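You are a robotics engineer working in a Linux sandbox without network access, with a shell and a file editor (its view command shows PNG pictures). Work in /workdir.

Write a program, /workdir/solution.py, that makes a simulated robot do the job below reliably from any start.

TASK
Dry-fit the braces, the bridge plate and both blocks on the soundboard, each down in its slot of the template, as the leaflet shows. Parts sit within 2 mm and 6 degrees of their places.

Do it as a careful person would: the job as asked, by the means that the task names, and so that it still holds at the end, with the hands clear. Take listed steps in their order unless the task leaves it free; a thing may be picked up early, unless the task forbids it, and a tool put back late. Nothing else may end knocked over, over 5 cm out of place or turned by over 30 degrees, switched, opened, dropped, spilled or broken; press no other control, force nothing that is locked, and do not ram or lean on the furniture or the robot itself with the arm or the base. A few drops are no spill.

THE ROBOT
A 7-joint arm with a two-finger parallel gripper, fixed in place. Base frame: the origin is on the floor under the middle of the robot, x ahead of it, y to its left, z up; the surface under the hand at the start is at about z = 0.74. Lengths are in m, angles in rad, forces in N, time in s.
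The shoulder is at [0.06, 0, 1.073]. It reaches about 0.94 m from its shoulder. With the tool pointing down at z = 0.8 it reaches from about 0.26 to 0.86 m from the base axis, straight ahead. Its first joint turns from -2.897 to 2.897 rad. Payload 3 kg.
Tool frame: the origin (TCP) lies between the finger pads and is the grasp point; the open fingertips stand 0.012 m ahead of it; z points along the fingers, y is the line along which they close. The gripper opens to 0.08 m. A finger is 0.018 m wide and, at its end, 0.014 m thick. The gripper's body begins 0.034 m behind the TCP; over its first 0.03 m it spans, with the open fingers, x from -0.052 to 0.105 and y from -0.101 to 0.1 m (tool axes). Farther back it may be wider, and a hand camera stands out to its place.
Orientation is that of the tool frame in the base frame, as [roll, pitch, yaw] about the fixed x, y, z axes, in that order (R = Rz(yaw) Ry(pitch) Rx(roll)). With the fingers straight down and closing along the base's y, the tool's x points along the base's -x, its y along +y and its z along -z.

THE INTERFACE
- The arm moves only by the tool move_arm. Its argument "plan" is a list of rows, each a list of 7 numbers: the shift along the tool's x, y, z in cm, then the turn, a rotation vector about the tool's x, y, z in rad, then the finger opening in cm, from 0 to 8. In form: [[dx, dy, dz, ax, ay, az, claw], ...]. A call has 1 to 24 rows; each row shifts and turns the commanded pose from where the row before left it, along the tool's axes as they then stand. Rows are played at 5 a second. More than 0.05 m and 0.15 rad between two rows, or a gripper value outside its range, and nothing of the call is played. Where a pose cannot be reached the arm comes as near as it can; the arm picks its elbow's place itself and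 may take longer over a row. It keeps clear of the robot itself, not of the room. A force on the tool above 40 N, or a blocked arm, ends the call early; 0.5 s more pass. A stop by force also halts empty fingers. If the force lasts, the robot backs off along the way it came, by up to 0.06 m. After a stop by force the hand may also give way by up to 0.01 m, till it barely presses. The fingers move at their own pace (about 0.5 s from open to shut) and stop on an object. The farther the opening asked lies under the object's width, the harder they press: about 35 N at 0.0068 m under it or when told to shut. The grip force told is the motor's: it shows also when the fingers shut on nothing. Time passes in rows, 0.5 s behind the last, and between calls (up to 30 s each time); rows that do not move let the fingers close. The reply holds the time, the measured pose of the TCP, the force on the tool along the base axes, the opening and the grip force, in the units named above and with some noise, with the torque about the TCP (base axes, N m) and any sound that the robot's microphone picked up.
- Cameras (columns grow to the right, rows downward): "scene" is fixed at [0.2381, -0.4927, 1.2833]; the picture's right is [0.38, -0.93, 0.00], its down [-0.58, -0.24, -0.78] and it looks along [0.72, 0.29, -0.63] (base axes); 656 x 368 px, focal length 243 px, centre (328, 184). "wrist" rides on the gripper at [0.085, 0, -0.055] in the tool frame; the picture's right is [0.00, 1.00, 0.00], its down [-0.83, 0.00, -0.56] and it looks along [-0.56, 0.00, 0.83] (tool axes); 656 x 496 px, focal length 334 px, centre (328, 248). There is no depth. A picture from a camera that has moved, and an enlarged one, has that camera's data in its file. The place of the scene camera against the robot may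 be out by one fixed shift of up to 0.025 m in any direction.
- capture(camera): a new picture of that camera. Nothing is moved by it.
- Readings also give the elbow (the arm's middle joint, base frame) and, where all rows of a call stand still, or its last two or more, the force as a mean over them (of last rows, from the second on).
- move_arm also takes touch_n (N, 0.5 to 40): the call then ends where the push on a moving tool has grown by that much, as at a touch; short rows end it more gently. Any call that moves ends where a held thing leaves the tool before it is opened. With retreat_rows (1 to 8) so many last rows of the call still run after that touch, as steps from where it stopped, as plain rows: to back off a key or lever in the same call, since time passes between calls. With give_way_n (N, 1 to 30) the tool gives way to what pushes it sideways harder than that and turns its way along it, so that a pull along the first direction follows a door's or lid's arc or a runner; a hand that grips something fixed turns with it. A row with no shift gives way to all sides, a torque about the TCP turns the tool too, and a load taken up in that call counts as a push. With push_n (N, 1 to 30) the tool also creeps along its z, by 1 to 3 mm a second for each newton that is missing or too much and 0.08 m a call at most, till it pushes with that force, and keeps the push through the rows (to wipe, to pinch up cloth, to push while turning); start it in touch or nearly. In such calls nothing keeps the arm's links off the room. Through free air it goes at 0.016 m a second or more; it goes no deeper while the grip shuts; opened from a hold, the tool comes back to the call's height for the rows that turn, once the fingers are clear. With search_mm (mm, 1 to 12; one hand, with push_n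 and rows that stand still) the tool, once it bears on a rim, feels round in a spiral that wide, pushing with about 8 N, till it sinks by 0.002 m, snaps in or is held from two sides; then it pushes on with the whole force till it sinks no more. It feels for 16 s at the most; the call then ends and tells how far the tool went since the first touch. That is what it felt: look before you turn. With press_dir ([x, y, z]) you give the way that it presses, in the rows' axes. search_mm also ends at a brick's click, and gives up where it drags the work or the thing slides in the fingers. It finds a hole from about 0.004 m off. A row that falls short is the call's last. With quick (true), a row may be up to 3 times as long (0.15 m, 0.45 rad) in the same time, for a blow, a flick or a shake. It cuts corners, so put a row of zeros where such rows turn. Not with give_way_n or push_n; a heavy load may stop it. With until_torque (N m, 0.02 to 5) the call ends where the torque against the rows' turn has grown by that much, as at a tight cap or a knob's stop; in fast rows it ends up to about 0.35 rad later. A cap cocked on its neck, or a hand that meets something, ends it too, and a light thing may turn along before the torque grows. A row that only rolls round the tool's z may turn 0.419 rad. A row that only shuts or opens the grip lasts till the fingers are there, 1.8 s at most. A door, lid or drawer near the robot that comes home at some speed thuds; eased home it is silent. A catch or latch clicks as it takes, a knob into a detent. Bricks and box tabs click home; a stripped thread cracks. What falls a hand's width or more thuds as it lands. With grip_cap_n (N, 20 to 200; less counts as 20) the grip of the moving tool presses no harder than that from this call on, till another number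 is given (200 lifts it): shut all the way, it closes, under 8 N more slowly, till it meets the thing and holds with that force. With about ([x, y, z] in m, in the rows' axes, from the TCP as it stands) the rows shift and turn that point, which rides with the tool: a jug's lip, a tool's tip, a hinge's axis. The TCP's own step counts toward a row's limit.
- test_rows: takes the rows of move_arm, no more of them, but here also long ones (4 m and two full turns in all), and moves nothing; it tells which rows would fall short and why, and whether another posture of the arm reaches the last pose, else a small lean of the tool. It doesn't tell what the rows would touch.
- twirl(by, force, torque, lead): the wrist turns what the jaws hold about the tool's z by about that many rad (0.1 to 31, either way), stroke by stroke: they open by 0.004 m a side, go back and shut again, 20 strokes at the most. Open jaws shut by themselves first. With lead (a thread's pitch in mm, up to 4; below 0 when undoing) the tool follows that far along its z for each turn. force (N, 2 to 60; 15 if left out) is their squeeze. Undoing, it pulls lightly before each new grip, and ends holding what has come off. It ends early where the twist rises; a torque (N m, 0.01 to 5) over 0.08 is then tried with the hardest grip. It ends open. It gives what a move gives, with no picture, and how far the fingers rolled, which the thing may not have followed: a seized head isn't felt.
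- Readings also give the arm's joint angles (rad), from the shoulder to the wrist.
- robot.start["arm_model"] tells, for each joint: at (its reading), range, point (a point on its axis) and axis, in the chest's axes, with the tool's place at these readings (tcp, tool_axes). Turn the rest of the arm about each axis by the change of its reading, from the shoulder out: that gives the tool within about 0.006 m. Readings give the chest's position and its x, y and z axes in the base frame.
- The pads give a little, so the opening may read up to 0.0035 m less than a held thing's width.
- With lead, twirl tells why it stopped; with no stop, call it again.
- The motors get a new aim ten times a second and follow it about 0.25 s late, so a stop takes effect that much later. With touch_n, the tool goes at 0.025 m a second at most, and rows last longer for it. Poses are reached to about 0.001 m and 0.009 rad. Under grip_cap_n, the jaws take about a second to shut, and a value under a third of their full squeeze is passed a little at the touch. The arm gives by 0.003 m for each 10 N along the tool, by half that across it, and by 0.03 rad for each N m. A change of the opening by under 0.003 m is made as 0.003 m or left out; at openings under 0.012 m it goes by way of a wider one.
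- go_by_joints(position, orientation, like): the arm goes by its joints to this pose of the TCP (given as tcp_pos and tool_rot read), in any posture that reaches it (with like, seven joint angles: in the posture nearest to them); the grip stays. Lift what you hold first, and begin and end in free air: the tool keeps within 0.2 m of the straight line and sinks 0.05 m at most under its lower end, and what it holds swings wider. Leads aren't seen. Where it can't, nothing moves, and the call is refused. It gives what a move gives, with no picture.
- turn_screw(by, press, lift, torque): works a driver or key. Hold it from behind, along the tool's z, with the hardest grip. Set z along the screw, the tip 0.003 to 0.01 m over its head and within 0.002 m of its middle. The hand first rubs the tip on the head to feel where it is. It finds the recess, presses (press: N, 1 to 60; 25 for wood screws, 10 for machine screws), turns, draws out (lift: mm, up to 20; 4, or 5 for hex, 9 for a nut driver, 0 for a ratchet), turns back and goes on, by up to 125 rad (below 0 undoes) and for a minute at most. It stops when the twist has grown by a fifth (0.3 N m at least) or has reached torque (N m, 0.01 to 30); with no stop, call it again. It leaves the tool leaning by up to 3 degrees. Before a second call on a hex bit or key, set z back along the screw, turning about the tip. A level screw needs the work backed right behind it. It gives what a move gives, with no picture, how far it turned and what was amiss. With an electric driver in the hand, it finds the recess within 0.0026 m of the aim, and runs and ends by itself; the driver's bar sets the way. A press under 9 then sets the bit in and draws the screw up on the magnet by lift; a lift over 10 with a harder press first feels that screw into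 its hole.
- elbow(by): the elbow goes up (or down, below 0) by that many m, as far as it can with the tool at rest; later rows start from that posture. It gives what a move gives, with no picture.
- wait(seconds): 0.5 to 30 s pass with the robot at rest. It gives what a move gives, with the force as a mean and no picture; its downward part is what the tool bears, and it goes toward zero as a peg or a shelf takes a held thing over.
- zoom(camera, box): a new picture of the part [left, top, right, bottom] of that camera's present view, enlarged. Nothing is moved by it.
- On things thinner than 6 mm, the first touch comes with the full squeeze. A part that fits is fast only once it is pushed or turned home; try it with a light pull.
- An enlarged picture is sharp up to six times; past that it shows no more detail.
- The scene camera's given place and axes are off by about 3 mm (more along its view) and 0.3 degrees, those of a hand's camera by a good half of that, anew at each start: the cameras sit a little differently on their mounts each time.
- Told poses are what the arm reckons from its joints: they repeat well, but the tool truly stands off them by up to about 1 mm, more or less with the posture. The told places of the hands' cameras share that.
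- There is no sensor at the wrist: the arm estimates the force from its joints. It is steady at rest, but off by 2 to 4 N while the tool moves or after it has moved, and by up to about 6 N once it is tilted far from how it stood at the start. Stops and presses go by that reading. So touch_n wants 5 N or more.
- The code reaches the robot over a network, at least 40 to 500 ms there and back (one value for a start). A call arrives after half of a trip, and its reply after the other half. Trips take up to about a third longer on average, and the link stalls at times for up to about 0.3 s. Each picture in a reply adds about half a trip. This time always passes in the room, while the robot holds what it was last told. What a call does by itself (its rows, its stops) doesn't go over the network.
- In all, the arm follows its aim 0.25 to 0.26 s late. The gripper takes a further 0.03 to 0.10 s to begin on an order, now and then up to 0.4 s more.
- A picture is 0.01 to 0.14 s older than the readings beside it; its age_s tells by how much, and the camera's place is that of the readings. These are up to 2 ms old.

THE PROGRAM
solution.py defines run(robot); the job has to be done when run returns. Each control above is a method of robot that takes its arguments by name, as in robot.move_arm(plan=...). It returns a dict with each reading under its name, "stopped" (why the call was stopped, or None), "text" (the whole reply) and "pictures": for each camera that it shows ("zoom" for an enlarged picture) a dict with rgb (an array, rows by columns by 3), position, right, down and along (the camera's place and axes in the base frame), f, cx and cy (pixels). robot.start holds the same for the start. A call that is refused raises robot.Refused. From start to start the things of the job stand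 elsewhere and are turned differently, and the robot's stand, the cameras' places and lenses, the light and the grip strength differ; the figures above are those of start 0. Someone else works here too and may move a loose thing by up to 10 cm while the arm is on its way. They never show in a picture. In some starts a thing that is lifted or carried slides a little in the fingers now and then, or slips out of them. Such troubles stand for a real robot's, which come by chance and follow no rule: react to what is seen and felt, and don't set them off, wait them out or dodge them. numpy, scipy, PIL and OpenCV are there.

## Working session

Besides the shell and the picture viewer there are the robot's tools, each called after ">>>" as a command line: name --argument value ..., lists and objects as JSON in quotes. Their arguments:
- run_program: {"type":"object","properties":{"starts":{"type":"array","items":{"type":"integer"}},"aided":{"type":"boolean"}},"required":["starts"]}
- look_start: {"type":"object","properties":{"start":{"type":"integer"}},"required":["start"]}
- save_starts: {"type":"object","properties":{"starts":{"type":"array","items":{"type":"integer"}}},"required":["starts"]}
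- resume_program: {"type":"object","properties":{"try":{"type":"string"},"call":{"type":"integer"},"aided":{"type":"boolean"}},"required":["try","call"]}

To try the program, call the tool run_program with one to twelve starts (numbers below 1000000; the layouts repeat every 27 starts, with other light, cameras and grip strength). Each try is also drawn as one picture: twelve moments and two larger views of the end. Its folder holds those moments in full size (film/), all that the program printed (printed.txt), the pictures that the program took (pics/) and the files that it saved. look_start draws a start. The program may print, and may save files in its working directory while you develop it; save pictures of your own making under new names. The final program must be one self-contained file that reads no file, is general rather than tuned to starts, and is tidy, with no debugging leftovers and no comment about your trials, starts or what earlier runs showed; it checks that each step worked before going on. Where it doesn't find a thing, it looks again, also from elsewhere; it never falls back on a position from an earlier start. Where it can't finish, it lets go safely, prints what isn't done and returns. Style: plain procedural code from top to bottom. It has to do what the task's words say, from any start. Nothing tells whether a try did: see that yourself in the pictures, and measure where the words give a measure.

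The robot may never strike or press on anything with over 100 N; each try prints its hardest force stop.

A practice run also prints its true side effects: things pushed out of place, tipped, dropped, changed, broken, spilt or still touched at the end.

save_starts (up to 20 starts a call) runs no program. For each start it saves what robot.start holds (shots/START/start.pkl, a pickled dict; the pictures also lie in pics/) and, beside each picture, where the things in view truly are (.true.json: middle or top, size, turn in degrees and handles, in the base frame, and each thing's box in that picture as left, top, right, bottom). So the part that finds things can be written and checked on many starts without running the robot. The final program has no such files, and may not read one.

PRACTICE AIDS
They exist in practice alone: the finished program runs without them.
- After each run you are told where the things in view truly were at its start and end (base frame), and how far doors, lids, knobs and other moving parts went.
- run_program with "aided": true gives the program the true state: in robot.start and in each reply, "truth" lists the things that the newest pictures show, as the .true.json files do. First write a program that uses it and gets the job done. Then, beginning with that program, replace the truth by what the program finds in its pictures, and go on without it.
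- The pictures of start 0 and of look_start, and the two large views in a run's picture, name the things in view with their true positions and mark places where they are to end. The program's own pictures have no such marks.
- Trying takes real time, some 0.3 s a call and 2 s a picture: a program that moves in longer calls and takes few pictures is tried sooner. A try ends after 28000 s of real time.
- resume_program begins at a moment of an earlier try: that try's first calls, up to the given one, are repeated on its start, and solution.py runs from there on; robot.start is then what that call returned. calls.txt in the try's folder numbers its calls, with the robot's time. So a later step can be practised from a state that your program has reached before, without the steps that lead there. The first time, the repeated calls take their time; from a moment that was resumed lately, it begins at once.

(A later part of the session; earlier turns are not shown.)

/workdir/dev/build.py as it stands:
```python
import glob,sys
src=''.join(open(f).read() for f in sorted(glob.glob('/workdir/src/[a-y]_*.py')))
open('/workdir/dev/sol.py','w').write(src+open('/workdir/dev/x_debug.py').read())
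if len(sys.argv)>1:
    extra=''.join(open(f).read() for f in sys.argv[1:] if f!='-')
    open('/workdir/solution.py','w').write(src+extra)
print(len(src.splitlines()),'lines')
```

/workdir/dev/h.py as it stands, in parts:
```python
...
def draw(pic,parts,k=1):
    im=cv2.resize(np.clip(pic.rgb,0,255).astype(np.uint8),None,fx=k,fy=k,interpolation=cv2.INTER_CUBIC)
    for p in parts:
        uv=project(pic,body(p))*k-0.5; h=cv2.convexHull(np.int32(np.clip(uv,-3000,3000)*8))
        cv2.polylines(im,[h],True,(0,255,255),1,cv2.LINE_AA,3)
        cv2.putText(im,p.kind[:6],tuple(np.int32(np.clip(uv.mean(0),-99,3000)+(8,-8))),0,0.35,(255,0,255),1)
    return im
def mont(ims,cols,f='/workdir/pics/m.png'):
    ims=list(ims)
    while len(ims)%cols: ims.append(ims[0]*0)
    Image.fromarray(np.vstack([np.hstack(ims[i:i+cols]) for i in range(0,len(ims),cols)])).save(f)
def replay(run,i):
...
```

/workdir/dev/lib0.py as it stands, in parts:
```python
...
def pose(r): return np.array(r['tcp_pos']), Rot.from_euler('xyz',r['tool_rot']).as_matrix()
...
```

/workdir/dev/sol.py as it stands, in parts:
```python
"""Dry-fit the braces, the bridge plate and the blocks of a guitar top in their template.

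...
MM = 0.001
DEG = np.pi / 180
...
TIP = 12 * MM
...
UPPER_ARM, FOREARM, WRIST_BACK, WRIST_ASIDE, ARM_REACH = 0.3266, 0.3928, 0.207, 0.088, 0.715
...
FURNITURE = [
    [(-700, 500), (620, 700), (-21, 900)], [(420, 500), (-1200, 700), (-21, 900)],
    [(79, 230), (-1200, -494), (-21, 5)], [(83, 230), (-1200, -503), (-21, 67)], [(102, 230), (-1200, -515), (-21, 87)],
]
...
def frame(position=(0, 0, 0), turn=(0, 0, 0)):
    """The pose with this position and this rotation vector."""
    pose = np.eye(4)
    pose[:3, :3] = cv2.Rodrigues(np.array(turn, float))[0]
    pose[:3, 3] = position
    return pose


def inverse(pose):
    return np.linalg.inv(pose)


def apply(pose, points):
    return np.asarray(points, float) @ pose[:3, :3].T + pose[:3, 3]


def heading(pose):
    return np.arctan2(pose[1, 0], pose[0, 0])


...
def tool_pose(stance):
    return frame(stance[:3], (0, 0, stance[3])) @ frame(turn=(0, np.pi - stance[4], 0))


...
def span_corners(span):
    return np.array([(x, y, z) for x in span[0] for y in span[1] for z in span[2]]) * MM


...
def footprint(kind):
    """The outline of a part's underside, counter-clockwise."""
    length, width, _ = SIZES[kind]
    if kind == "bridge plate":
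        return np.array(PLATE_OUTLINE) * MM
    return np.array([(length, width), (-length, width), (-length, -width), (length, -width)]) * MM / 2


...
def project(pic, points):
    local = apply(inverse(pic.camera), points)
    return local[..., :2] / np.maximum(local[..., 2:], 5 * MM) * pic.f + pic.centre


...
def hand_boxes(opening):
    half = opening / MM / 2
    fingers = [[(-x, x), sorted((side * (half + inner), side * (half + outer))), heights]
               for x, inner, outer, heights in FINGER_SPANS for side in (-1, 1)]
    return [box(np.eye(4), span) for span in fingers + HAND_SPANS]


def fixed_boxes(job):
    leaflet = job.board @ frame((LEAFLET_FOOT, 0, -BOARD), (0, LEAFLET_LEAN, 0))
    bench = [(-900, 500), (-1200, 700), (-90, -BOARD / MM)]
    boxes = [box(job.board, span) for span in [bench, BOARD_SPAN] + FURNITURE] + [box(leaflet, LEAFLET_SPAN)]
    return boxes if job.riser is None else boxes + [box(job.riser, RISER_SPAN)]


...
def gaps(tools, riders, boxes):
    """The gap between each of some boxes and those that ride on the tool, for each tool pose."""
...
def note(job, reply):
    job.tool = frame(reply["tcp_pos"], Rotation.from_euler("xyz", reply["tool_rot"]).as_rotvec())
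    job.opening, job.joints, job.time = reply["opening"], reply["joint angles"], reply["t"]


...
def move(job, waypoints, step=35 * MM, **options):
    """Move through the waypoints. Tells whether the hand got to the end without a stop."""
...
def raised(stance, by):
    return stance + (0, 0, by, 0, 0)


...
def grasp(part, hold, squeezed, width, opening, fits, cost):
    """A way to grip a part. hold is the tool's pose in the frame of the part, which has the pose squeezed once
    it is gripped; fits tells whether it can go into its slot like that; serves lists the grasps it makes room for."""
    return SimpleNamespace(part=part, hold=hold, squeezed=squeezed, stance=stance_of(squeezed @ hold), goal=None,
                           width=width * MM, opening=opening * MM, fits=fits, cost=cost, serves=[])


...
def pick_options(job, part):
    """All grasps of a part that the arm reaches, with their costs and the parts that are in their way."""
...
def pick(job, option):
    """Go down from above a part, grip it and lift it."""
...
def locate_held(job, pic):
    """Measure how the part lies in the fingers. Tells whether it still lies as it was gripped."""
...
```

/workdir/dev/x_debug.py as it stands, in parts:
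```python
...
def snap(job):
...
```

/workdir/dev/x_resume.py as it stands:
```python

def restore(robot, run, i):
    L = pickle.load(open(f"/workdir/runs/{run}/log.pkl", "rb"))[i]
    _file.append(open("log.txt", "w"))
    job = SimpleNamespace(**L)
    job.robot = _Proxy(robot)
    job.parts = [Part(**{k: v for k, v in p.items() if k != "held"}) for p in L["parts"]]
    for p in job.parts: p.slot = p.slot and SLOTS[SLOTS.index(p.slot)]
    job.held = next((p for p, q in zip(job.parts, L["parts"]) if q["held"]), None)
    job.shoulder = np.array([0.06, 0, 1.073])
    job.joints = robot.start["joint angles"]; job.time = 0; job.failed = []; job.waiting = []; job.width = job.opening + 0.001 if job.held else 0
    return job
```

```bash
cd /workdir/dev; cat > a.py <<'E'
from h import *
for run,i in (('052_start78',6),('052_start42',5)):
    job,pic=replay(run,i)
    pl=[p for p in job.parts if p.kind=='bridge plate'][0]
    print(run,'board',job.board[:3,3],heading(job.board)/DEG,'plate base',pl.pose[:3,3]*1000,heading(pl.pose)/DEG, 'r',np.hypot(*pl.pose[:2,3]))
    for p in job.parts:
        r=inverse(pl.pose)@p.pose
        if np.linalg.norm(r[:2,3])<0.25: print('  ',p.kind,r[:3,3]*1000,heading(r)/DEG)
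    for o in pick_options(job,pl)[:12]:
        print('  ',o.hold[:3,3]*1000,o.stance[3:]/DEG,(heading(o.squeezed)-heading(pl.pose))/DEG,'op',o.opening*1000,'cost %.1f'%o.cost,[b.kind for b in o.blockers])
ims=[]
for run,i in (('052_start78',6),('052_start42',5)):
    job,pic=replay(run,i); ims.append(draw(pic,job.parts))
    job,pic=replay(run,i+1); ims.append(draw(pic,job.parts))
mont(ims,2)
E
python3 a.py; sed -n 1,60p ../runs/052_start78/log.txt | cut -c1-190 | tail -32
```

```text
052_start78 board [ 0.7 -0.1  0.8] -0.06475366533937423 plate base [ 771.9 -523.5  753. ] 28.078701472153128 r 0.9326547967254469
   tail block [105.4  69.3 -13. ] -0.6283516543852485
   cedar brace [ 48.8 126.9 -13. ] 4.056628557101589
   neck block [175.1 131.1 -13. ] 141.19464635033907
   bridge plate [0. 0. 0.] -8.337218250960839e-15
   finger brace [-88.5 100.8 -13.2] 1.4466514654869438
   finger brace [-103.1  159.   -13.1] -9.428159876563356
   finger brace [-59.  224.7 -13. ] 144.17007428206824
   [-54.    0.    5.9] [ 4.1 30. ] -23.999999999992713 op 79.21780102877722 cost 13.7 []
   [-54.    0.    5.9] [ 4.1 30. ] -23.999999999992713 op 75.71780102877722 cost 17.2 []
052_start42 board [ 0.7 -0.1  0.8] -0.16652487192824947 plate base [ 769.8 -523.2  752.9] 20.002410069301693 r 0.9307576453909859
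   cedar brace [-181.    19.4  -13. ] 150.09457223681227
   cedar brace [-202.7  137.7  -13. ] 147.91143620091233
   cedar brace [-113.5  109.5  -13. ] 150.40203392746963
   cedar brace [-19.  81. -13.] 144.2887412697091
   tail block [  3.2 143.1 -13. ] 131.62204942261147
   neck block [ 97.6 141.8 -13.1] 10.249334821448503
   bridge plate [0. 0. 0.] 1.883891970135338e-15
   finger brace [-172.2  164.1  -13. ] 155.25559274981592
   finger brace [-79.6 131.  -13. ] 159.62279279165787
   finger brace [-82.4 165.7 -13. ] 148.48190070042986
   finger brace [-72. 220. -13.] -13.760268806644767
   [-52.9   0.    5.6] [-4. 24.] -23.999999999999673 op 79.21780102877722 cost 9.2 []
   [-52.9   0.    8.6] [-4. 24.] -23.999999999999673 op 79.21780102877722 cost 9.5 []
   [-48.9   0.    5.6] [-4. 24.] -23.999999999999673 op 76.72452039104942 cost 10.1 []
   [-48.9   0.    8.6] [-4. 24.] -23.999999999999673 op 76.72452039104942 cost 10.3 []
   [-46.    0.    5.9] [-4. 30.] -23.999999999999673 op 74.23123975332162 cost 10.7 []
   [-50.    0.    5.9] [-4. 30.] -23.999999999999673 op 76.72452039104942 cost 10.8 []
   [-44.9   0.    5.6] [-4. 24.] -23.999999999999673 op 74.23123975332162 cost 10.9 []
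   [-54.    0.    5.9] [-4. 30.] -23.999999999999673 op 79.21780102877722 cost 11.0 []
   [-44.9   0.    8.6] [-4. 24.] -23.999999999999673 op 74.23123975332162 cost 11.2 []
   [-42.    0.    5.9] [-4. 30.] -23.999999999999673 op 71.73795911559381 cost 11.5 []
   [-54.    0.    5.9] [ 8. 30.] -11.999999999999718 op 56.992593461906786 cost 11.9 ['cedar brace']
   [-38.    0.    5.9] [-4. 30.] -23.999999999999673 op 69.24467847786602 cost 12.3 []
    #27 t=79.2 move 1  -> [ 393.2 -524.8  757.1] op=15.6 g=0 F=[1. 3. 0.] q=[-0.9  0.7 -0.1  1.9  0.1  0.5 -3.4] e=[ 21 -22 125]  
    #28 t=80.8 move 5  -> [ 392.8 -524.9  801.5] op=15.6 g=0 F=[-0.  2.  1.] q=[-0.9  0.6 -0.1  1.9  0.1  0.6 -3.4] e=[ 20 -20 128]  
plan bridge plate [-54.0 0.0 5.9 | 0.0 150.0 0.0] 43.68 False
    #29 t=90.9 move 22  -> [ 719.4 -532.5  813.1] op=78.8 g=0 F=[-1.  4. -1.] q=[-0.7  1.2 -0.1  0.9  0.7  0.8 -1.2] e=[ 30 -20 110]  
  pic 6
    #31 t=98.0 move 4 {'touch_n': 8} -> [ 718.2 -531.3  777.5] op=78.8 g=0 F=[0. 0. 1.] q=[-0.7  1.3 -0.1  0.8  0.7  0.7 -1.2] e=[ 31 -21 107]  
    #32 t=100.5 move 10 {'touch_n': 8} -> [ 718.3 -531.3  758.3] op=78.8 g=0 F=[0. 2. 0.] q=[-0.7  1.4 -0.1  0.8  0.7  0.7 -1.2] e=[ 30 -21 105]  
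    #33 t=101.7 move 1  -> [ 718.4 -531.3  758.5] op=0.0 g=31 F=[1. 1. 0.] q=[-0.7  1.4 -0.1  0.8  0.7  0.7 -1.2] e=[ 30 -21 105]  
TROUBLE 0.00
    #34 t=103.0 move 1  -> [ 718.4 -531.3  758.4] op=35.9 g=0 F=[1. 1. 0.] q=[-0.7  1.4 -0.1  0.8  0.7  0.7 -1.2] e=[ 30 -21 105]  
    #35 t=104.7 move 5  -> [ 718.4 -531.7  803.7] op=35.9 g=0 F=[ 1.  2. -1.] q=[-0.6  1.2 -0.2  0.9  0.7  0.8 -1.2] e=[ 31 -20 109]  
  pic 7
    #37 t=110.5 move 21  -> [660.9 -65.2 979.2] op=80.1 g=0 F=[ 0. -0. -2.] q=[ 0.2  0.5 -0.4  1.5  0.1  1.5 -0.2] e=[ 29   1 130]  
  pic 8
    #39 t=114.0 move 9  -> [769.8  13.  849. ] op=80.1 g=0 F=[ 0.  1. -0.] q=[ 0.2  0.9 -0.3  1.3  0.2  1.2 -0.1] e=[ 35   3 120]  
  pic 9
    #41 t=119.2 move 19  -> [ 663.9 -404.9 1007.6] op=80.1 g=0 F=[ 2.  3. -2.] q=[-0.4  0.9 -0.5  0.9  0.6  1.6  0.7] e=[ 31 -15 121]  
  pic 10
  pic 11
  stray bridge plate 0 [138.8 -416.8 -21.0 | -0.0 0.0 43.6] 0.88 0.40
  stray bridge plate 0 [138.3 -415.2 -20.1 | -0.3 -0.2 41.8] 0.89 0.39
  stray bridge plate 0.01 [132.7 -410.1 -8.0 | -0.0 0.0 40.7] 0.88 0.35
  stray bridge plate 0.01 [133.7 -408.8 -7.4 | -0.3 0.3 40.9] 0.88 0.36
found bridge plate [138.8 -416.8 -21.0 | -0.0 0.0 43.6] True
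  pic 12
  pic 13
  stray bridge plate 0 [138.7 -416.8 -21.0 | 0.0 0.0 43.4] 0.88 0.41
  stray bridge plate 0 [138.2 -415.2 -20.2 | -0.4 -0.1 41.4] 0.89 0.38
  stray bridge plate 0.01 [131.9 -410.5 -8.0 | -0.0 0.0 40.2] 0.88 0.34
  stray bridge plate 0.01 [133.7 -408.9 -7.1 | -0.4 0.6 39.8] 0.88 0.34
    #46 t=132.2 move 15  -> [662.3 -65.  980. ] op=80.1 g=0 F=[1. 2. 1.] q=[ 0.2  0.6 -0.4  1.5  0.1  1.5 -0.2] e=[ 29   1 130]  
  pic 14
```

View /workdir/pics/m.png

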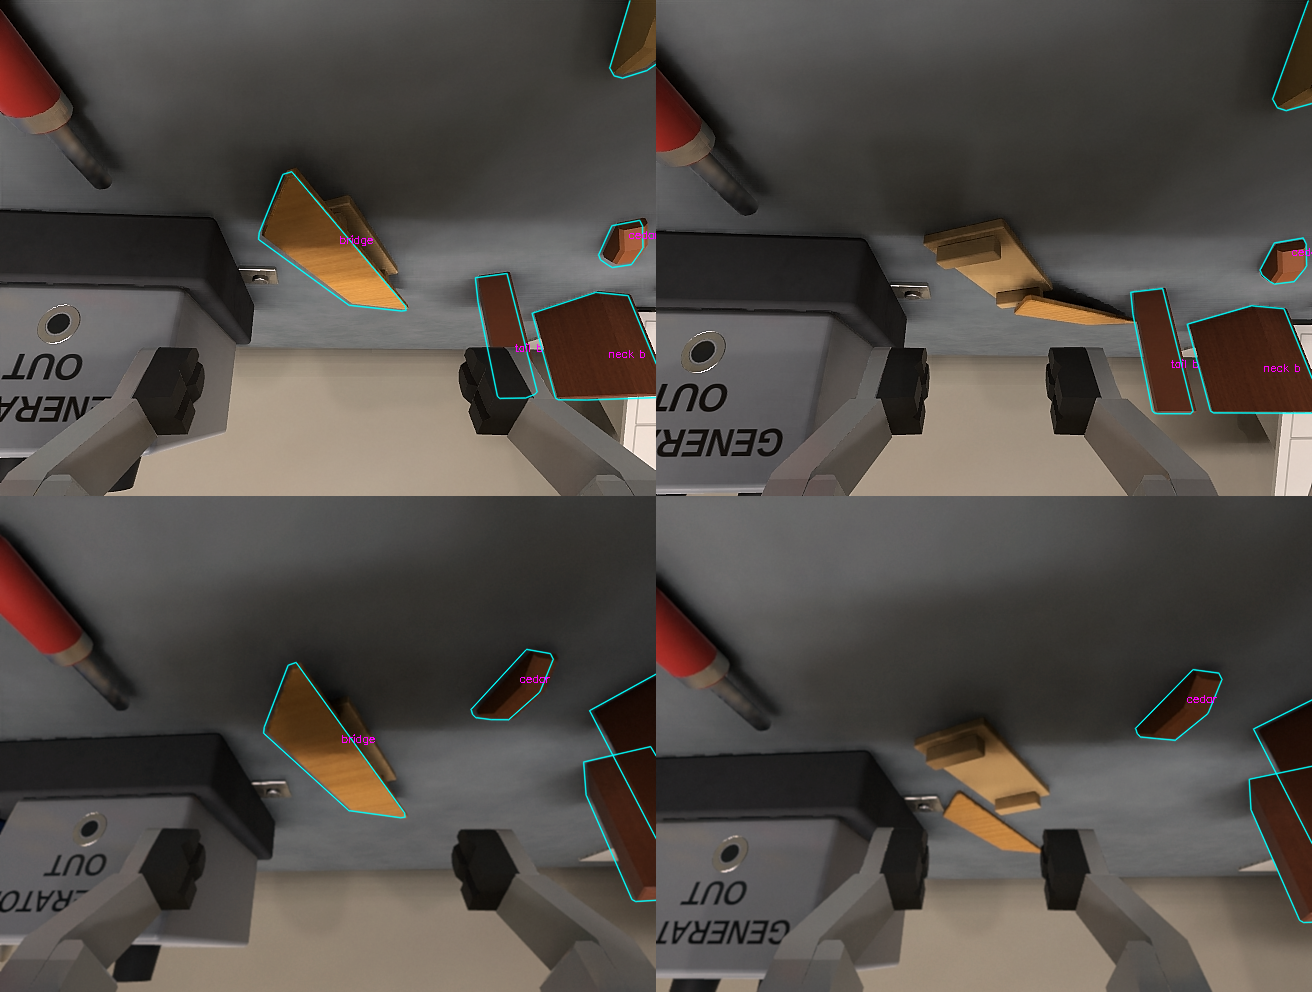

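```bash
cd /workdir/dev; cat > a.py <<'E'
from h import *
import sol
_tp=sol.tool_pose
def tp(st):
    r=st[5] if len(st)>5 else 0
    return frame(st[:3],(0,0,st[3]))@frame(turn=(r,0,0))@frame(turn=(0,np.pi-st[4],0))
sol.tool_pose=tp
job,pic=replay('052_start78',6)
part=[p for p in job.parts if p.kind=='bridge plate'][0]
for roll in (0,-5,-10):
 for skew in (0,-12,-18,-24,-30):
  for lean in (30,33):
    out=[]
    for s in (-48,-44,-40,-36,-32,-28):
        pivot=0.3*s; sk=skew*DEG
        squeezed = part.pose @ frame((pivot * MM, 0, 0), (0, 0, sk)) @ frame((-pivot * MM, 0, 0))
        opening = 30 / np.cos(sk) + (19 + 2 * abs(s - pivot)) * abs(np.tan(sk)) + 4.5
        tips=-9 if skew else -3
        hold = tp(np.r_[s * MM, 0, (tips + 9 * abs(np.sin(lean*DEG))) * MM, 0, lean*DEG,roll*DEG]) @ frame((0, 0, -TIP))
        T=squeezed@hold
        st=np.r_[T[:3,3],heading(squeezed),lean*DEG,roll*DEG]
        x, y, z = apply(inverse(T), job.shoulder)
        span=np.hypot(np.hypot(x, y) - WRIST_ASIDE, -z - WRIST_BACK)
        fx=fixed_boxes(job)
        g=gaps([T],hand_boxes(min(opening,80)*MM),fx)[0]
        out.append('%d:r%+.0f g%+.0f/%+.0f o%d'%(s,(0.715-span)*1000,g[2:].min()*1000,gaps([T],hand_boxes(opening*MM)[2:],fx[:1]).min()*1000,opening))
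    print(roll,skew,lean,' | '.join(out))
E
python3 a.py
```

```text
0 0 30 -48:r-38 g-28/+11 o34 | -44:r-40 g-32/+11 o34 | -40:r-41 g-35/+11 o34 | -36:r-42 g-39/+11 o34 | -32:r-43 g-42/+11 o34 | -28:r-44 g-45/+11 o34
0 0 33 -48:r-37 g-26/+4 o34 | -44:r-38 g-29/+4 o34 | -40:r-39 g-33/+4 o34 | -36:r-40 g-36/+4 o34 | -32:r-41 g-40/+4 o34 | -28:r-43 g-43/+4 o34
0 -12 30 -48:r-16 g-5/+5 o53 | -44:r-18 g-9/+5 o52 | -40:r-19 g-13/+5 o51 | -36:r-21 g-17/+5 o49 | -32:r-23 g-20/+5 o48 | -28:r-25 g-24/+5 o47
0 -12 33 -48:r-13 g-3/-2 o53 | -44:r-15 g-7/-2 o52 | -40:r-16 g-10/-2 o51 | -36:r-18 g-14/-2 o49 | -32:r-20 g-18/-2 o48 | -28:r-22 g-22/-2 o47
0 -18 30 -48:r-5 g+0/+5 o64 | -44:r-7 g+1/+5 o62 | -40:r-9 g-2/+5 o60 | -36:r-11 g-6/+5 o58 | -32:r-14 g-9/+5 o56 | -28:r-16 g-13/+5 o54
0 -18 33 -48:r-2 g+0/-2 o64 | -44:r-4 g+1/-2 o62 | -40:r-6 g+1/-2 o60 | -36:r-8 g-3/-2 o58 | -32:r-10 g-7/-2 o56 | -28:r-12 g-11/-2 o54
0 -24 30 -48:r+4 g+5/+5 o75 | -44:r+2 g+1/+5 o73 | -40:r-1 g-0/+5 o70 | -36:r-3 g+1/+5 o68 | -32:r-5 g+1/+5 o65 | -28:r-8 g-2/+5 o63
0 -24 33 -48:r+8 g+5/-2 o75 | -44:r+5 g+1/-2 o73 | -40:r+3 g-0/-2 o70 | -36:r+1 g+1/-2 o68 | -32:r-1 g+3/-2 o65 | -28:r-4 g+0/-2 o63
0 -30 30 -48:r+12 g+10/+5 o88 | -44:r+9 g+6/+5 o85 | -40:r+7 g+3/+5 o82 | -36:r+4 g-1/+5 o79 | -32:r+2 g+0/+5 o75 | -28:r-1 g+2/+5 o72
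0 -30 33 -48:r+16 g+11/-2 o88 | -44:r+14 g+7/-2 o85 | -40:r+11 g+3/-2 o82 | -36:r+9 g-1/-2 o79 | -32:r+6 g+0/-2 o75 | -28:r+4 g+2/-2 o72
-5 0 30 -48:r-25 g-26/+9 o34 | -44:r-26 g-29/+9 o34 | -40:r-28 g-31/+9 o34 | -36:r-29 g-33/+9 o34 | -32:r-30 g-35/+9 o34 | -28:r-31 g-37/+9 o34
-5 0 33 -48:r-24 g-24/+2 o34 | -44:r-25 g-27/+2 o34 | -40:r-27 g-30/+2 o34 | -36:r-28 g-32/+2 o34 | -32:r-29 g-34/+2 o34 | -28:r-30 g-37/+2 o34
-5 -12 30 -48:r-5 g-4/+3 o53 | -44:r-7 g-8/+3 o52 | -40:r-8 g-12/+3 o51 | -36:r-10 g-15/+3 o49 | -32:r-12 g-19/+3 o48 | -28:r-14 g-23/+3 o47
-5 -12 33 -48:r-2 g-2/-4 o53 | -44:r-4 g-5/-4 o52 | -40:r-6 g-9/-4 o51 | -36:r-8 g-13/-4 o49 | -32:r-9 g-17/-4 o48 | -28:r-11 g-20/-4 o47
-5 -18 30 -48:r+4 g+0/+3 o64 | -44:r+2 g+1/+3 o62 | -40:r+0 g-1/+3 o60 | -36:r-2 g-5/+3 o58 | -32:r-4 g-9/+3 o56 | -28:r-6 g-12/+3 o54
-5 -18 33 -48:r+7 g+1/-4 o64 | -44:r+5 g+1/-4 o62 | -40:r+3 g+2/-4 o60 | -36:r+1 g-2/-4 o58 | -32:r-1 g-6/-4 o56 | -28:r-3 g-10/-4 o54
-5 -24 30 -48:r+12 g+5/+3 o75 | -44:r+10 g+1/+3 o73 | -40:r+8 g+0/+3 o70 | -36:r+5 g+2/+3 o68 | -32:r+3 g+2/+3 o65 | -28:r+1 g-2/+3 o63
-5 -24 33 -48:r+16 g+5/-4 o75 | -44:r+13 g+1/-4 o73 | -40:r+11 g+0/-4 o70 | -36:r+9 g+2/-4 o68 | -32:r+6 g+3/-4 o65 | -28:r+4 g+1/-4 o63
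-5 -30 30 -48:r+19 g+10/+3 o88 | -44:r+16 g+6/+3 o85 | -40:r+14 g+3/+3 o82 | -36:r+11 g-1/+3 o79 | -32:r+9 g+1/+3 o75 | -28:r+6 g+3/+3 o72
-5 -30 33 -48:r+23 g+11/-4 o88 | -44:r+20 g+7/-4 o85 | -40:r+17 g+3/-4 o82 | -36:r+15 g-1/-4 o79 | -32:r+12 g+1/-4 o75 | -28:r+10 g+3/-4 o72
-10 0 30 -48:r-13 g-19/+7 o34 | -44:r-14 g-21/+7 o34 | -40:r-16 g-23/+7 o34 | -36:r-17 g-25/+7 o34 | -32:r-18 g-27/+7 o34 | -28:r-19 g-29/+7 o34
-10 0 33 -48:r-13 g-18/+0 o34 | -44:r-14 g-20/+0 o34 | -40:r-15 g-22/+0 o34 | -36:r-16 g-24/+0 o34 | -32:r-17 g-27/+0 o34 | -28:r-19 g-29/+0 o34
-10 -12 30 -48:r+5 g-3/+1 o53 | -44:r+3 g-6/+1 o52 | -40:r+1 g-10/+1 o51 | -36:r-0 g-14/+1 o49 | -32:r-2 g-18/+1 o48 | -28:r-4 g-21/+1 o47
-10 -12 33 -48:r+7 g-0/-6 o53 | -44:r+5 g-4/-6 o52 | -40:r+3 g-8/-6 o51 | -36:r+2 g-11/-6 o49 | -32:r-0 g-15/-6 o48 | -28:r-2 g-19/-6 o47
-10 -18 30 -48:r+13 g+1/+1 o64 | -44:r+11 g+2/+1 o62 | -40:r+9 g-0/+1 o60 | -36:r+7 g-4/+1 o58 | -32:r+4 g-8/+1 o56 | -28:r+2 g-11/+1 o54
-10 -18 33 -48:r+15 g+1/-6 o64 | -44:r+13 g+2/-6 o62 | -40:r+11 g+3/-6 o60 | -36:r+9 g-1/-6 o58 | -32:r+7 g-5/-6 o56 | -28:r+5 g-9/-6 o54
-10 -24 30 -48:r+19 g+5/+1 o75 | -44:r+17 g+1/+1 o73 | -40:r+15 g+1/+1 o70 | -36:r+12 g+2/+1 o68 | -32:r+10 g+2/+1 o65 | -28:r+8 g-2/+1 o63
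-10 -24 33 -48:r+22 g+5/-6 o75 | -44:r+20 g+1/-6 o73 | -40:r+18 g+1/-6 o70 | -36:r+15 g+2/-6 o68 | -32:r+13 g+4/-6 o65 | -28:r+11 g+1/-6 o63
-10 -30 30 -48:r+25 g+10/+1 o88 | -44:r+22 g+6/+1 o85 | -40:r+20 g+3/+1 o82 | -36:r+17 g-0/+1 o79 | -32:r+15 g+1/+1 o75 | -28:r+12 g+3/+1 o72
-10 -30 33 -48:r+28 g+11/-6 o88 | -44:r+26 g+7/-6 o85 | -40:r+23 g+3/-6 o82 | -36:r+20 g-0/-6 o79 | -32:r+18 g+1/-6 o75 | -28:r+15 g+3/-6 o72
```

```bash
cd /workdir; cat > dev/x_exp.py <<'E'

def run(robot):
    RUN, PIC, S, LEAN, SKEW, TIPS = open("/workdir/dev/exp.txt").read().split() if False else EXP
    job = restore(robot, RUN, PIC); note(job, robot.start)
    part = [p for p in job.parts if p.kind == "bridge plate"][0]
    s, lean, skew = S, LEAN * DEG, SKEW * DEG
    pivot = 0.3 * s
    squeezed = part.pose @ frame((pivot * MM, 0, 0), (0, 0, skew)) @ frame((-pivot * MM, 0, 0))
    opening = 30 / np.cos(skew) + (19 + 2 * abs(s - pivot)) * abs(np.tan(skew)) + 4.5
    hold = tool_pose(np.r_[s * MM, 0, (TIPS + 9 * abs(np.sin(lean))) * MM, 0, lean]) @ frame((0, 0, -TIP))
    option = grasp(part, hold, squeezed, 30, opening, False, 0)
    job.claw = option.opening
    move(job, [raised(option.stance, 45 * MM)])
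    ok = pick(job, option)
    print("pick", ok, job.opening, (job.tool[:3, 3] - option.stance[:3]) * 1000)
    pic = snap(job)
    if ok:
        print("held", locate_held(job, pic))
    print(open("log.txt").read())
E
cat > dev/e.sh <<'E'
cd /workdir; echo "EXP = $1" > dev/x_par.py; python3 dev/build.py dev/x_debug.py dev/x_resume.py dev/x_par.py dev/x_exp.py
E
sh dev/e.sh '("052_start78", 6, -44, 30, -24, -9)'
```

```text
1448 lines
```

>>> resume_program --try "052_start78" --call 30 --aided true

```text
start 78: the program ran to its end; ended at 99 s after 6 calls; force stops 0; side effects: br plate is still touched; picture: runs/053_start78/film.png
truly, at the start (base frame, m): lower cross brace middle [0.749, 0.216, 0.748], turned 0.0 degrees; upper cross brace middle [0.742, 0.255, 0.747], turned 2.0 degrees; transverse bar middle [0.638, 0.297, 0.747], turned 3.0 degrees; long tone bar middle [0.677, 0.342, 0.746], turned 4.0 degrees; short tone bar middle [0.634, 0.396, 0.746], turned 24.0 degrees; finger brace middle [0.547, -0.337, 0.746], turned -33.0 degrees; finger brace middle [0.615, -0.352, 0.746], turned -8.0 degrees; finger brace middle [0.457, -0.37, 0.746], turned 6.0 degrees; finger brace middle [0.609, -0.324, 0.746], turned 5.0 degrees; finger brace middle [0.648, -0.476, 0.746], turned 29.0 degrees; finger brace middle [0.608, -0.431, 0.746], turned 19.0 degrees; cedar brace middle [0.48, -0.428, 0.745], turned -26.0 degrees; cedar brace middle [0.755, -0.387, 0.745], turned 32.0 degrees; cedar brace middle [0.456, -0.47, 0.745], turned 22.0 degrees; cedar brace middle [0.59, -0.549, 0.745], turned -28.0 degrees; neck block middle [0.864, -0.324, 0.774], turned -101.0 degrees
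truly, at the end (base frame, m): lower cross brace middle [0.749, 0.216, 0.748], turned 0.0 degrees; upper cross brace middle [0.742, 0.255, 0.747], turned 2.0 degrees; transverse bar middle [0.638, 0.297, 0.747], turned 3.0 degrees; long tone bar middle [0.677, 0.342, 0.746], turned 4.0 degrees; short tone bar middle [0.634, 0.396, 0.746], turned 24.0 degrees; finger brace middle [0.547, -0.337, 0.746], turned -33.0 degrees; finger brace middle [0.457, -0.37, 0.746], turned 6.0 degrees; finger brace middle [0.609, -0.324, 0.746], turned 5.0 degrees; cedar brace middle [0.48, -0.428, 0.745], turned -26.0 degrees; cedar brace middle [0.755, -0.387, 0.745], turned 32.0 degrees; cedar brace middle [0.456, -0.47, 0.745], turned 22.0 degrees; cedar brace middle [0.395, -0.525, 0.746], turned -46.0 degrees; neck block middle [0.864, -0.324, 0.774], turned -101.0 degrees; tail block middle [0.832, -0.411, 0.774], turned -62.0 degrees; bridge plate middle [0.78, -0.522, 0.78], turned -79.0 degrees; plate rest middle [0.772, -0.521, 0.746], turned 28.0 degrees
pick True 0.0289 [-0.33906181 -0.19330002 24.44147249]
held False
    #1 t=91.9 move 1  -> [ 723.5 -531.6  803.9] op=72.8 g=0 F=[0. 2. 1.] q=[-0.7  1.3 -0.1  0.8  0.7  0.8 -1.2] e=[ 30 -20 109]  
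    #2 t=93.4 move 3 {'touch_n': 8} -> [ 723.4 -532.   778.5] op=72.8 g=0 F=[1. 4. 2.] q=[-0.7  1.3 -0.1  0.8  0.7  0.8 -1.2] e=[ 30 -21 106]  
    #3 t=96.0 move 10 {'touch_n': 8} -> [ 723.6 -531.9  758.3] op=72.8 g=0 F=[0. 2. 0.] q=[-0.7  1.4 -0.1  0.7  0.7  0.8 -1.2] e=[ 30 -21 104]  
    #4 t=97.1 move 1  -> [ 723.5 -532.3  759. ] op=28.9 g=40 F=[1. 2. 1.] q=[-0.7  1.4 -0.1  0.7  0.7  0.8 -1.2] e=[ 30 -21 104]  
    #5 t=98.5 move 4  -> [ 723.2 -532.5  783.3] op=28.9 g=40 F=[2. 4. 0.] q=[-0.7  1.3 -0.1  0.8  0.7  0.8 -1.2] e=[ 30 -21 107]  
  pic 0
held [9.4 2.2 0.0 | 0.0 0.0 -0.3] 0.78 0.67 [0 1]
```

```bash
cd /workdir/dev; cat > a.py <<'E'
from h import *
job,pic=replay('052_start78',6)
part=[p for p in job.parts if p.kind=='bridge plate'][0]
lean=30;skew=-24
for tips in (-9,-7.6):
  for s in (-48,-44,-40,-36,-32,-28):
    pivot=0.3*s; sk=skew*DEG
    squeezed = part.pose @ frame((pivot * MM, 0, 0), (0, 0, sk)) @ frame((-pivot * MM, 0, 0))
    opening = 30 / np.cos(sk) + (19 + 2 * abs(s - pivot)) * abs(np.tan(sk)) + 4.5
    hold = tool_pose(np.r_[s * MM, 0, (tips + 9 * abs(np.sin(lean*DEG))) * MM, 0, lean*DEG]) @ frame((0, 0, -TIP))
    T=squeezed@hold
    fx=fixed_boxes(job)[2:]
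    G=np.array([gaps([T],[r],fx)[0] for r in hand_boxes(opening*MM)])*1000
    o=np.dstack(np.unravel_index(np.argsort(G.ravel())[:3],G.shape))[0]
    print(s,apply(inverse(job.board),T[:3,3])*1000,[(tuple(map(int,i)),round(G[tuple(i)],1)) for i in o])
def outline(pic,im,pose,span,k):
    c=project(pic,apply(pose,span_corners(span)))*k
    for i in range(8):
        for j in range(i):
            if bin(i^j).count('1')==1: cv2.line(im,tuple(np.int32(c[i])),tuple(np.int32(c[j])),(0,255,0),1)
ims=[]
for i in (6,7):
    job,pic=replay('052_start78',i)
    im=draw(pic,job.parts,2); im=np.uint8(255*(im/255.)**0.6)
    for sp in FURNITURE[2:4]: outline(pic,im,job.board,[(sp[0][0],160),(-540,sp[1][1]),sp[2]],2)
    ims.append(im[200:900,:900])
mont(ims,2)
E
python3 a.py
```

```text
-48 [  56.2 -447.5   -2.1] [((0, 2), np.float64(4.8)), ((0, 3), np.float64(8.8)), ((2, 2), np.float64(12.1))]
-44 [  60.1 -446.8   -2.1] [((0, 2), np.float64(1.1)), ((0, 3), np.float64(7.1)), ((2, 2), np.float64(8.3))]
-40 [  63.9 -446.    -2.1] [((0, 2), np.float64(-0.4)), ((2, 2), np.float64(6.3)), ((2, 3), np.float64(8.6))]
-36 [  67.8 -445.2   -2.1] [((0, 2), np.float64(1.3)), ((2, 2), np.float64(4.4)), ((2, 3), np.float64(4.8))]
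-32 [  71.6 -444.5   -2.1] [((6, 3), np.float64(1.5)), ((7, 3), np.float64(2.2)), ((2, 2), np.float64(2.6))]
-28 [  75.5 -443.7   -2.1] [((6, 3), np.float64(-2.4)), ((7, 3), np.float64(-1.7)), ((4, 3), np.float64(0.1))]
-48 [  56.2 -447.5   -0.7] [((0, 2), np.float64(4.8)), ((0, 3), np.float64(8.8)), ((2, 2), np.float64(12.1))]
-44 [  60.1 -446.8   -0.7] [((0, 2), np.float64(1.1)), ((0, 3), np.float64(7.1)), ((2, 2), np.float64(9.4))]
-40 [  63.9 -446.    -0.7] [((0, 2), np.float64(-0.4)), ((2, 2), np.float64(7.5)), ((2, 3), np.float64(8.6))]
-36 [  67.8 -445.2   -0.7] [((0, 2), np.float64(1.3)), ((2, 3), np.float64(4.8)), ((6, 3), np.float64(5.3))]
-32 [  71.6 -444.5   -0.7] [((6, 3), np.float64(1.5)), ((7, 3), np.float64(2.2)), ((0, 2), np.float64(3.1))]
-28 [  75.5 -443.7   -0.7] [((6, 3), np.float64(-2.4)), ((7, 3), np.float64(-1.7)), ((4, 3), np.float64(0.1))]
```

View /workdir/pics/m.png

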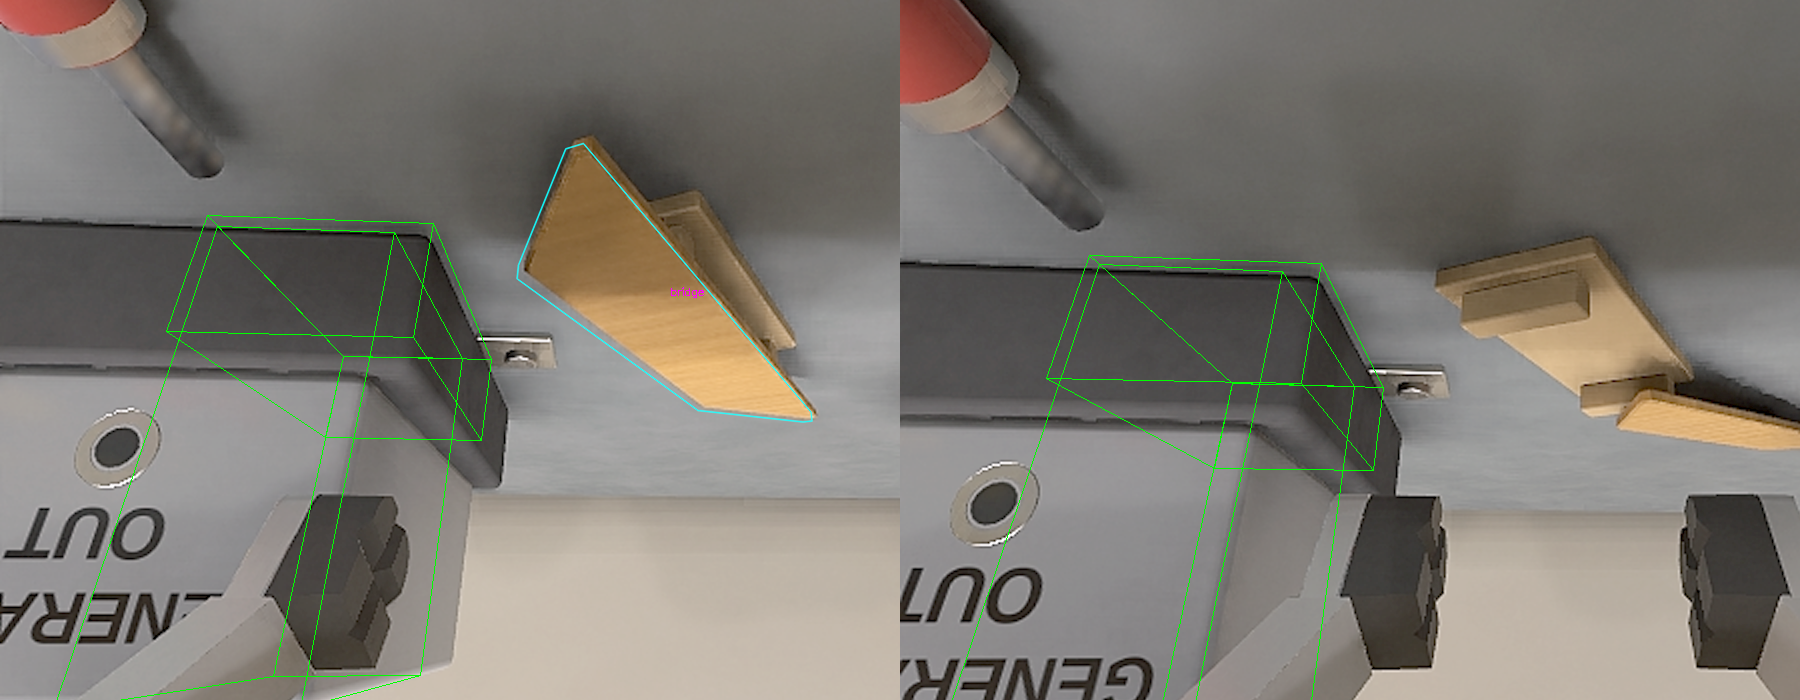

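```bash
cd /workdir; python3 - <<'E'
s=open('dev/x_exp.py').read()
s=s.replace('''    opening = 30 / np.cos(skew) + (19 + 2 * abs(s - pivot)) * abs(np.tan(skew)) + 4.5
''','''    fp = footprint(part.kind)
    pts = np.vstack([np.linspace(a, b, 100) for a, b in zip(fp, np.roll(fp, -1, 0))])
    x, y, _ = apply(inverse(squeezed) @ part.pose, np.pad(pts, ((0, 0), (0, 1)))).T / MM
    opening = 2 * abs(y[abs(x - s) < 12]).max() + 4.5
    print("opening", opening)
''')
open('dev/x_exp.py','w').write(s)
E
sh dev/e.sh '("052_start78", 6, -36, 30, -30, -9)'
```

```text
1448 lines
```

>>> resume_program --try "052_start78" --call 30 --aided true

```text
start 78: the program ran to its end; ended at 99 s after 6 calls; force stops 0; side effects: br plate is still touched; picture: runs/054_start78/film.png
truly, at the start (base frame, m): lower cross brace middle [0.749, 0.216, 0.748], turned 0.0 degrees; upper cross brace middle [0.742, 0.255, 0.747], turned 2.0 degrees; transverse bar middle [0.638, 0.297, 0.747], turned 3.0 degrees; long tone bar middle [0.677, 0.342, 0.746], turned 4.0 degrees; short tone bar middle [0.634, 0.396, 0.746], turned 24.0 degrees; finger brace middle [0.547, -0.337, 0.746], turned -33.0 degrees; finger brace middle [0.615, -0.352, 0.746], turned -8.0 degrees; finger brace middle [0.457, -0.37, 0.746], turned 6.0 degrees; finger brace middle [0.609, -0.324, 0.746], turned 5.0 degrees; finger brace middle [0.648, -0.476, 0.746], turned 29.0 degrees; finger brace middle [0.608, -0.431, 0.746], turned 19.0 degrees; cedar brace middle [0.48, -0.428, 0.745], turned -26.0 degrees; cedar brace middle [0.755, -0.387, 0.745], turned 32.0 degrees; cedar brace middle [0.456, -0.47, 0.745], turned 22.0 degrees; cedar brace middle [0.59, -0.549, 0.745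], turned -28.0 degrees; neck block middle [0.864, -0.324, 0.774], turned -101.0 degrees
truly, at the end (base frame, m): lower cross brace middle [0.749, 0.216, 0.748], turned 0.0 degrees; upper cross brace middle [0.742, 0.255, 0.747], turned 2.0 degrees; transverse bar middle [0.638, 0.297, 0.747], turned 3.0 degrees; long tone bar middle [0.677, 0.342, 0.746], turned 4.0 degrees; short tone bar middle [0.634, 0.396, 0.746], turned 24.0 degrees; finger brace middle [0.547, -0.337, 0.746], turned -33.0 degrees; finger brace middle [0.457, -0.37, 0.746], turned 6.0 degrees; cedar brace middle [0.48, -0.428, 0.745], turned -26.0 degrees; cedar brace middle [0.456, -0.47, 0.745], turned 22.0 degrees; cedar brace middle [0.395, -0.525, 0.746], turned -46.0 degrees; neck block middle [0.864, -0.324, 0.774], turned -101.0 degrees; tail block middle [0.832, -0.411, 0.774], turned -62.0 degrees; bridge plate middle [0.786, -0.526, 0.782], turned -89.0 degrees; plate rest middle [0.777, -0.517, 0.746], turned 26.0 degrees; red plug middle [0.682, -0.61, 0.747], turned -90.0 degrees; red plug middle [0.682, -0.68, 0.747], turned -90.0 degrees
opening 68.68076211353323
pick True 0.0291 [-0.08092264 -0.08643568 24.8414724 ]
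held False
    #1 t=92.3 move 1  -> [ 731.5 -527.   803.5] op=68.9 g=0 F=[-0.  0.  0.] q=[-0.6  1.3 -0.1  0.9  0.7  0.7 -1.1] e=[ 31 -20 109]  
    #2 t=93.9 move 3 {'touch_n': 8} -> [ 730.7 -527.3  778.5] op=68.9 g=0 F=[-1.  4.  1.] q=[-0.6  1.3 -0.1  0.8  0.7  0.7 -1.1] e=[ 31 -20 107]  
    #3 t=96.5 move 10 {'touch_n': 8} -> [ 730.8 -527.5  759. ] op=68.9 g=0 F=[0. 4. 1.] q=[-0.6  1.4 -0.1  0.7  0.7  0.7 -1.1] e=[ 31 -20 104]  
    #4 t=97.6 move 1  -> [ 730.8 -527.5  758.9] op=29.1 g=40 F=[0. 4. 1.] q=[-0.6  1.4 -0.1  0.7  0.7  0.7 -1.1] e=[ 31 -20 104]  
    #5 t=99.2 move 4  -> [ 731.1 -527.6  783.7] op=29.1 g=40 F=[ 0.  1. -1.] q=[-0.6  1.3 -0.2  0.8  0.7  0.7 -1.1] e=[ 31 -19 107]  
  pic 0
held [22.6 -1.1 0.0 | -0.0 0.0 -0.9] 0.82 0.47 [0 1]
```

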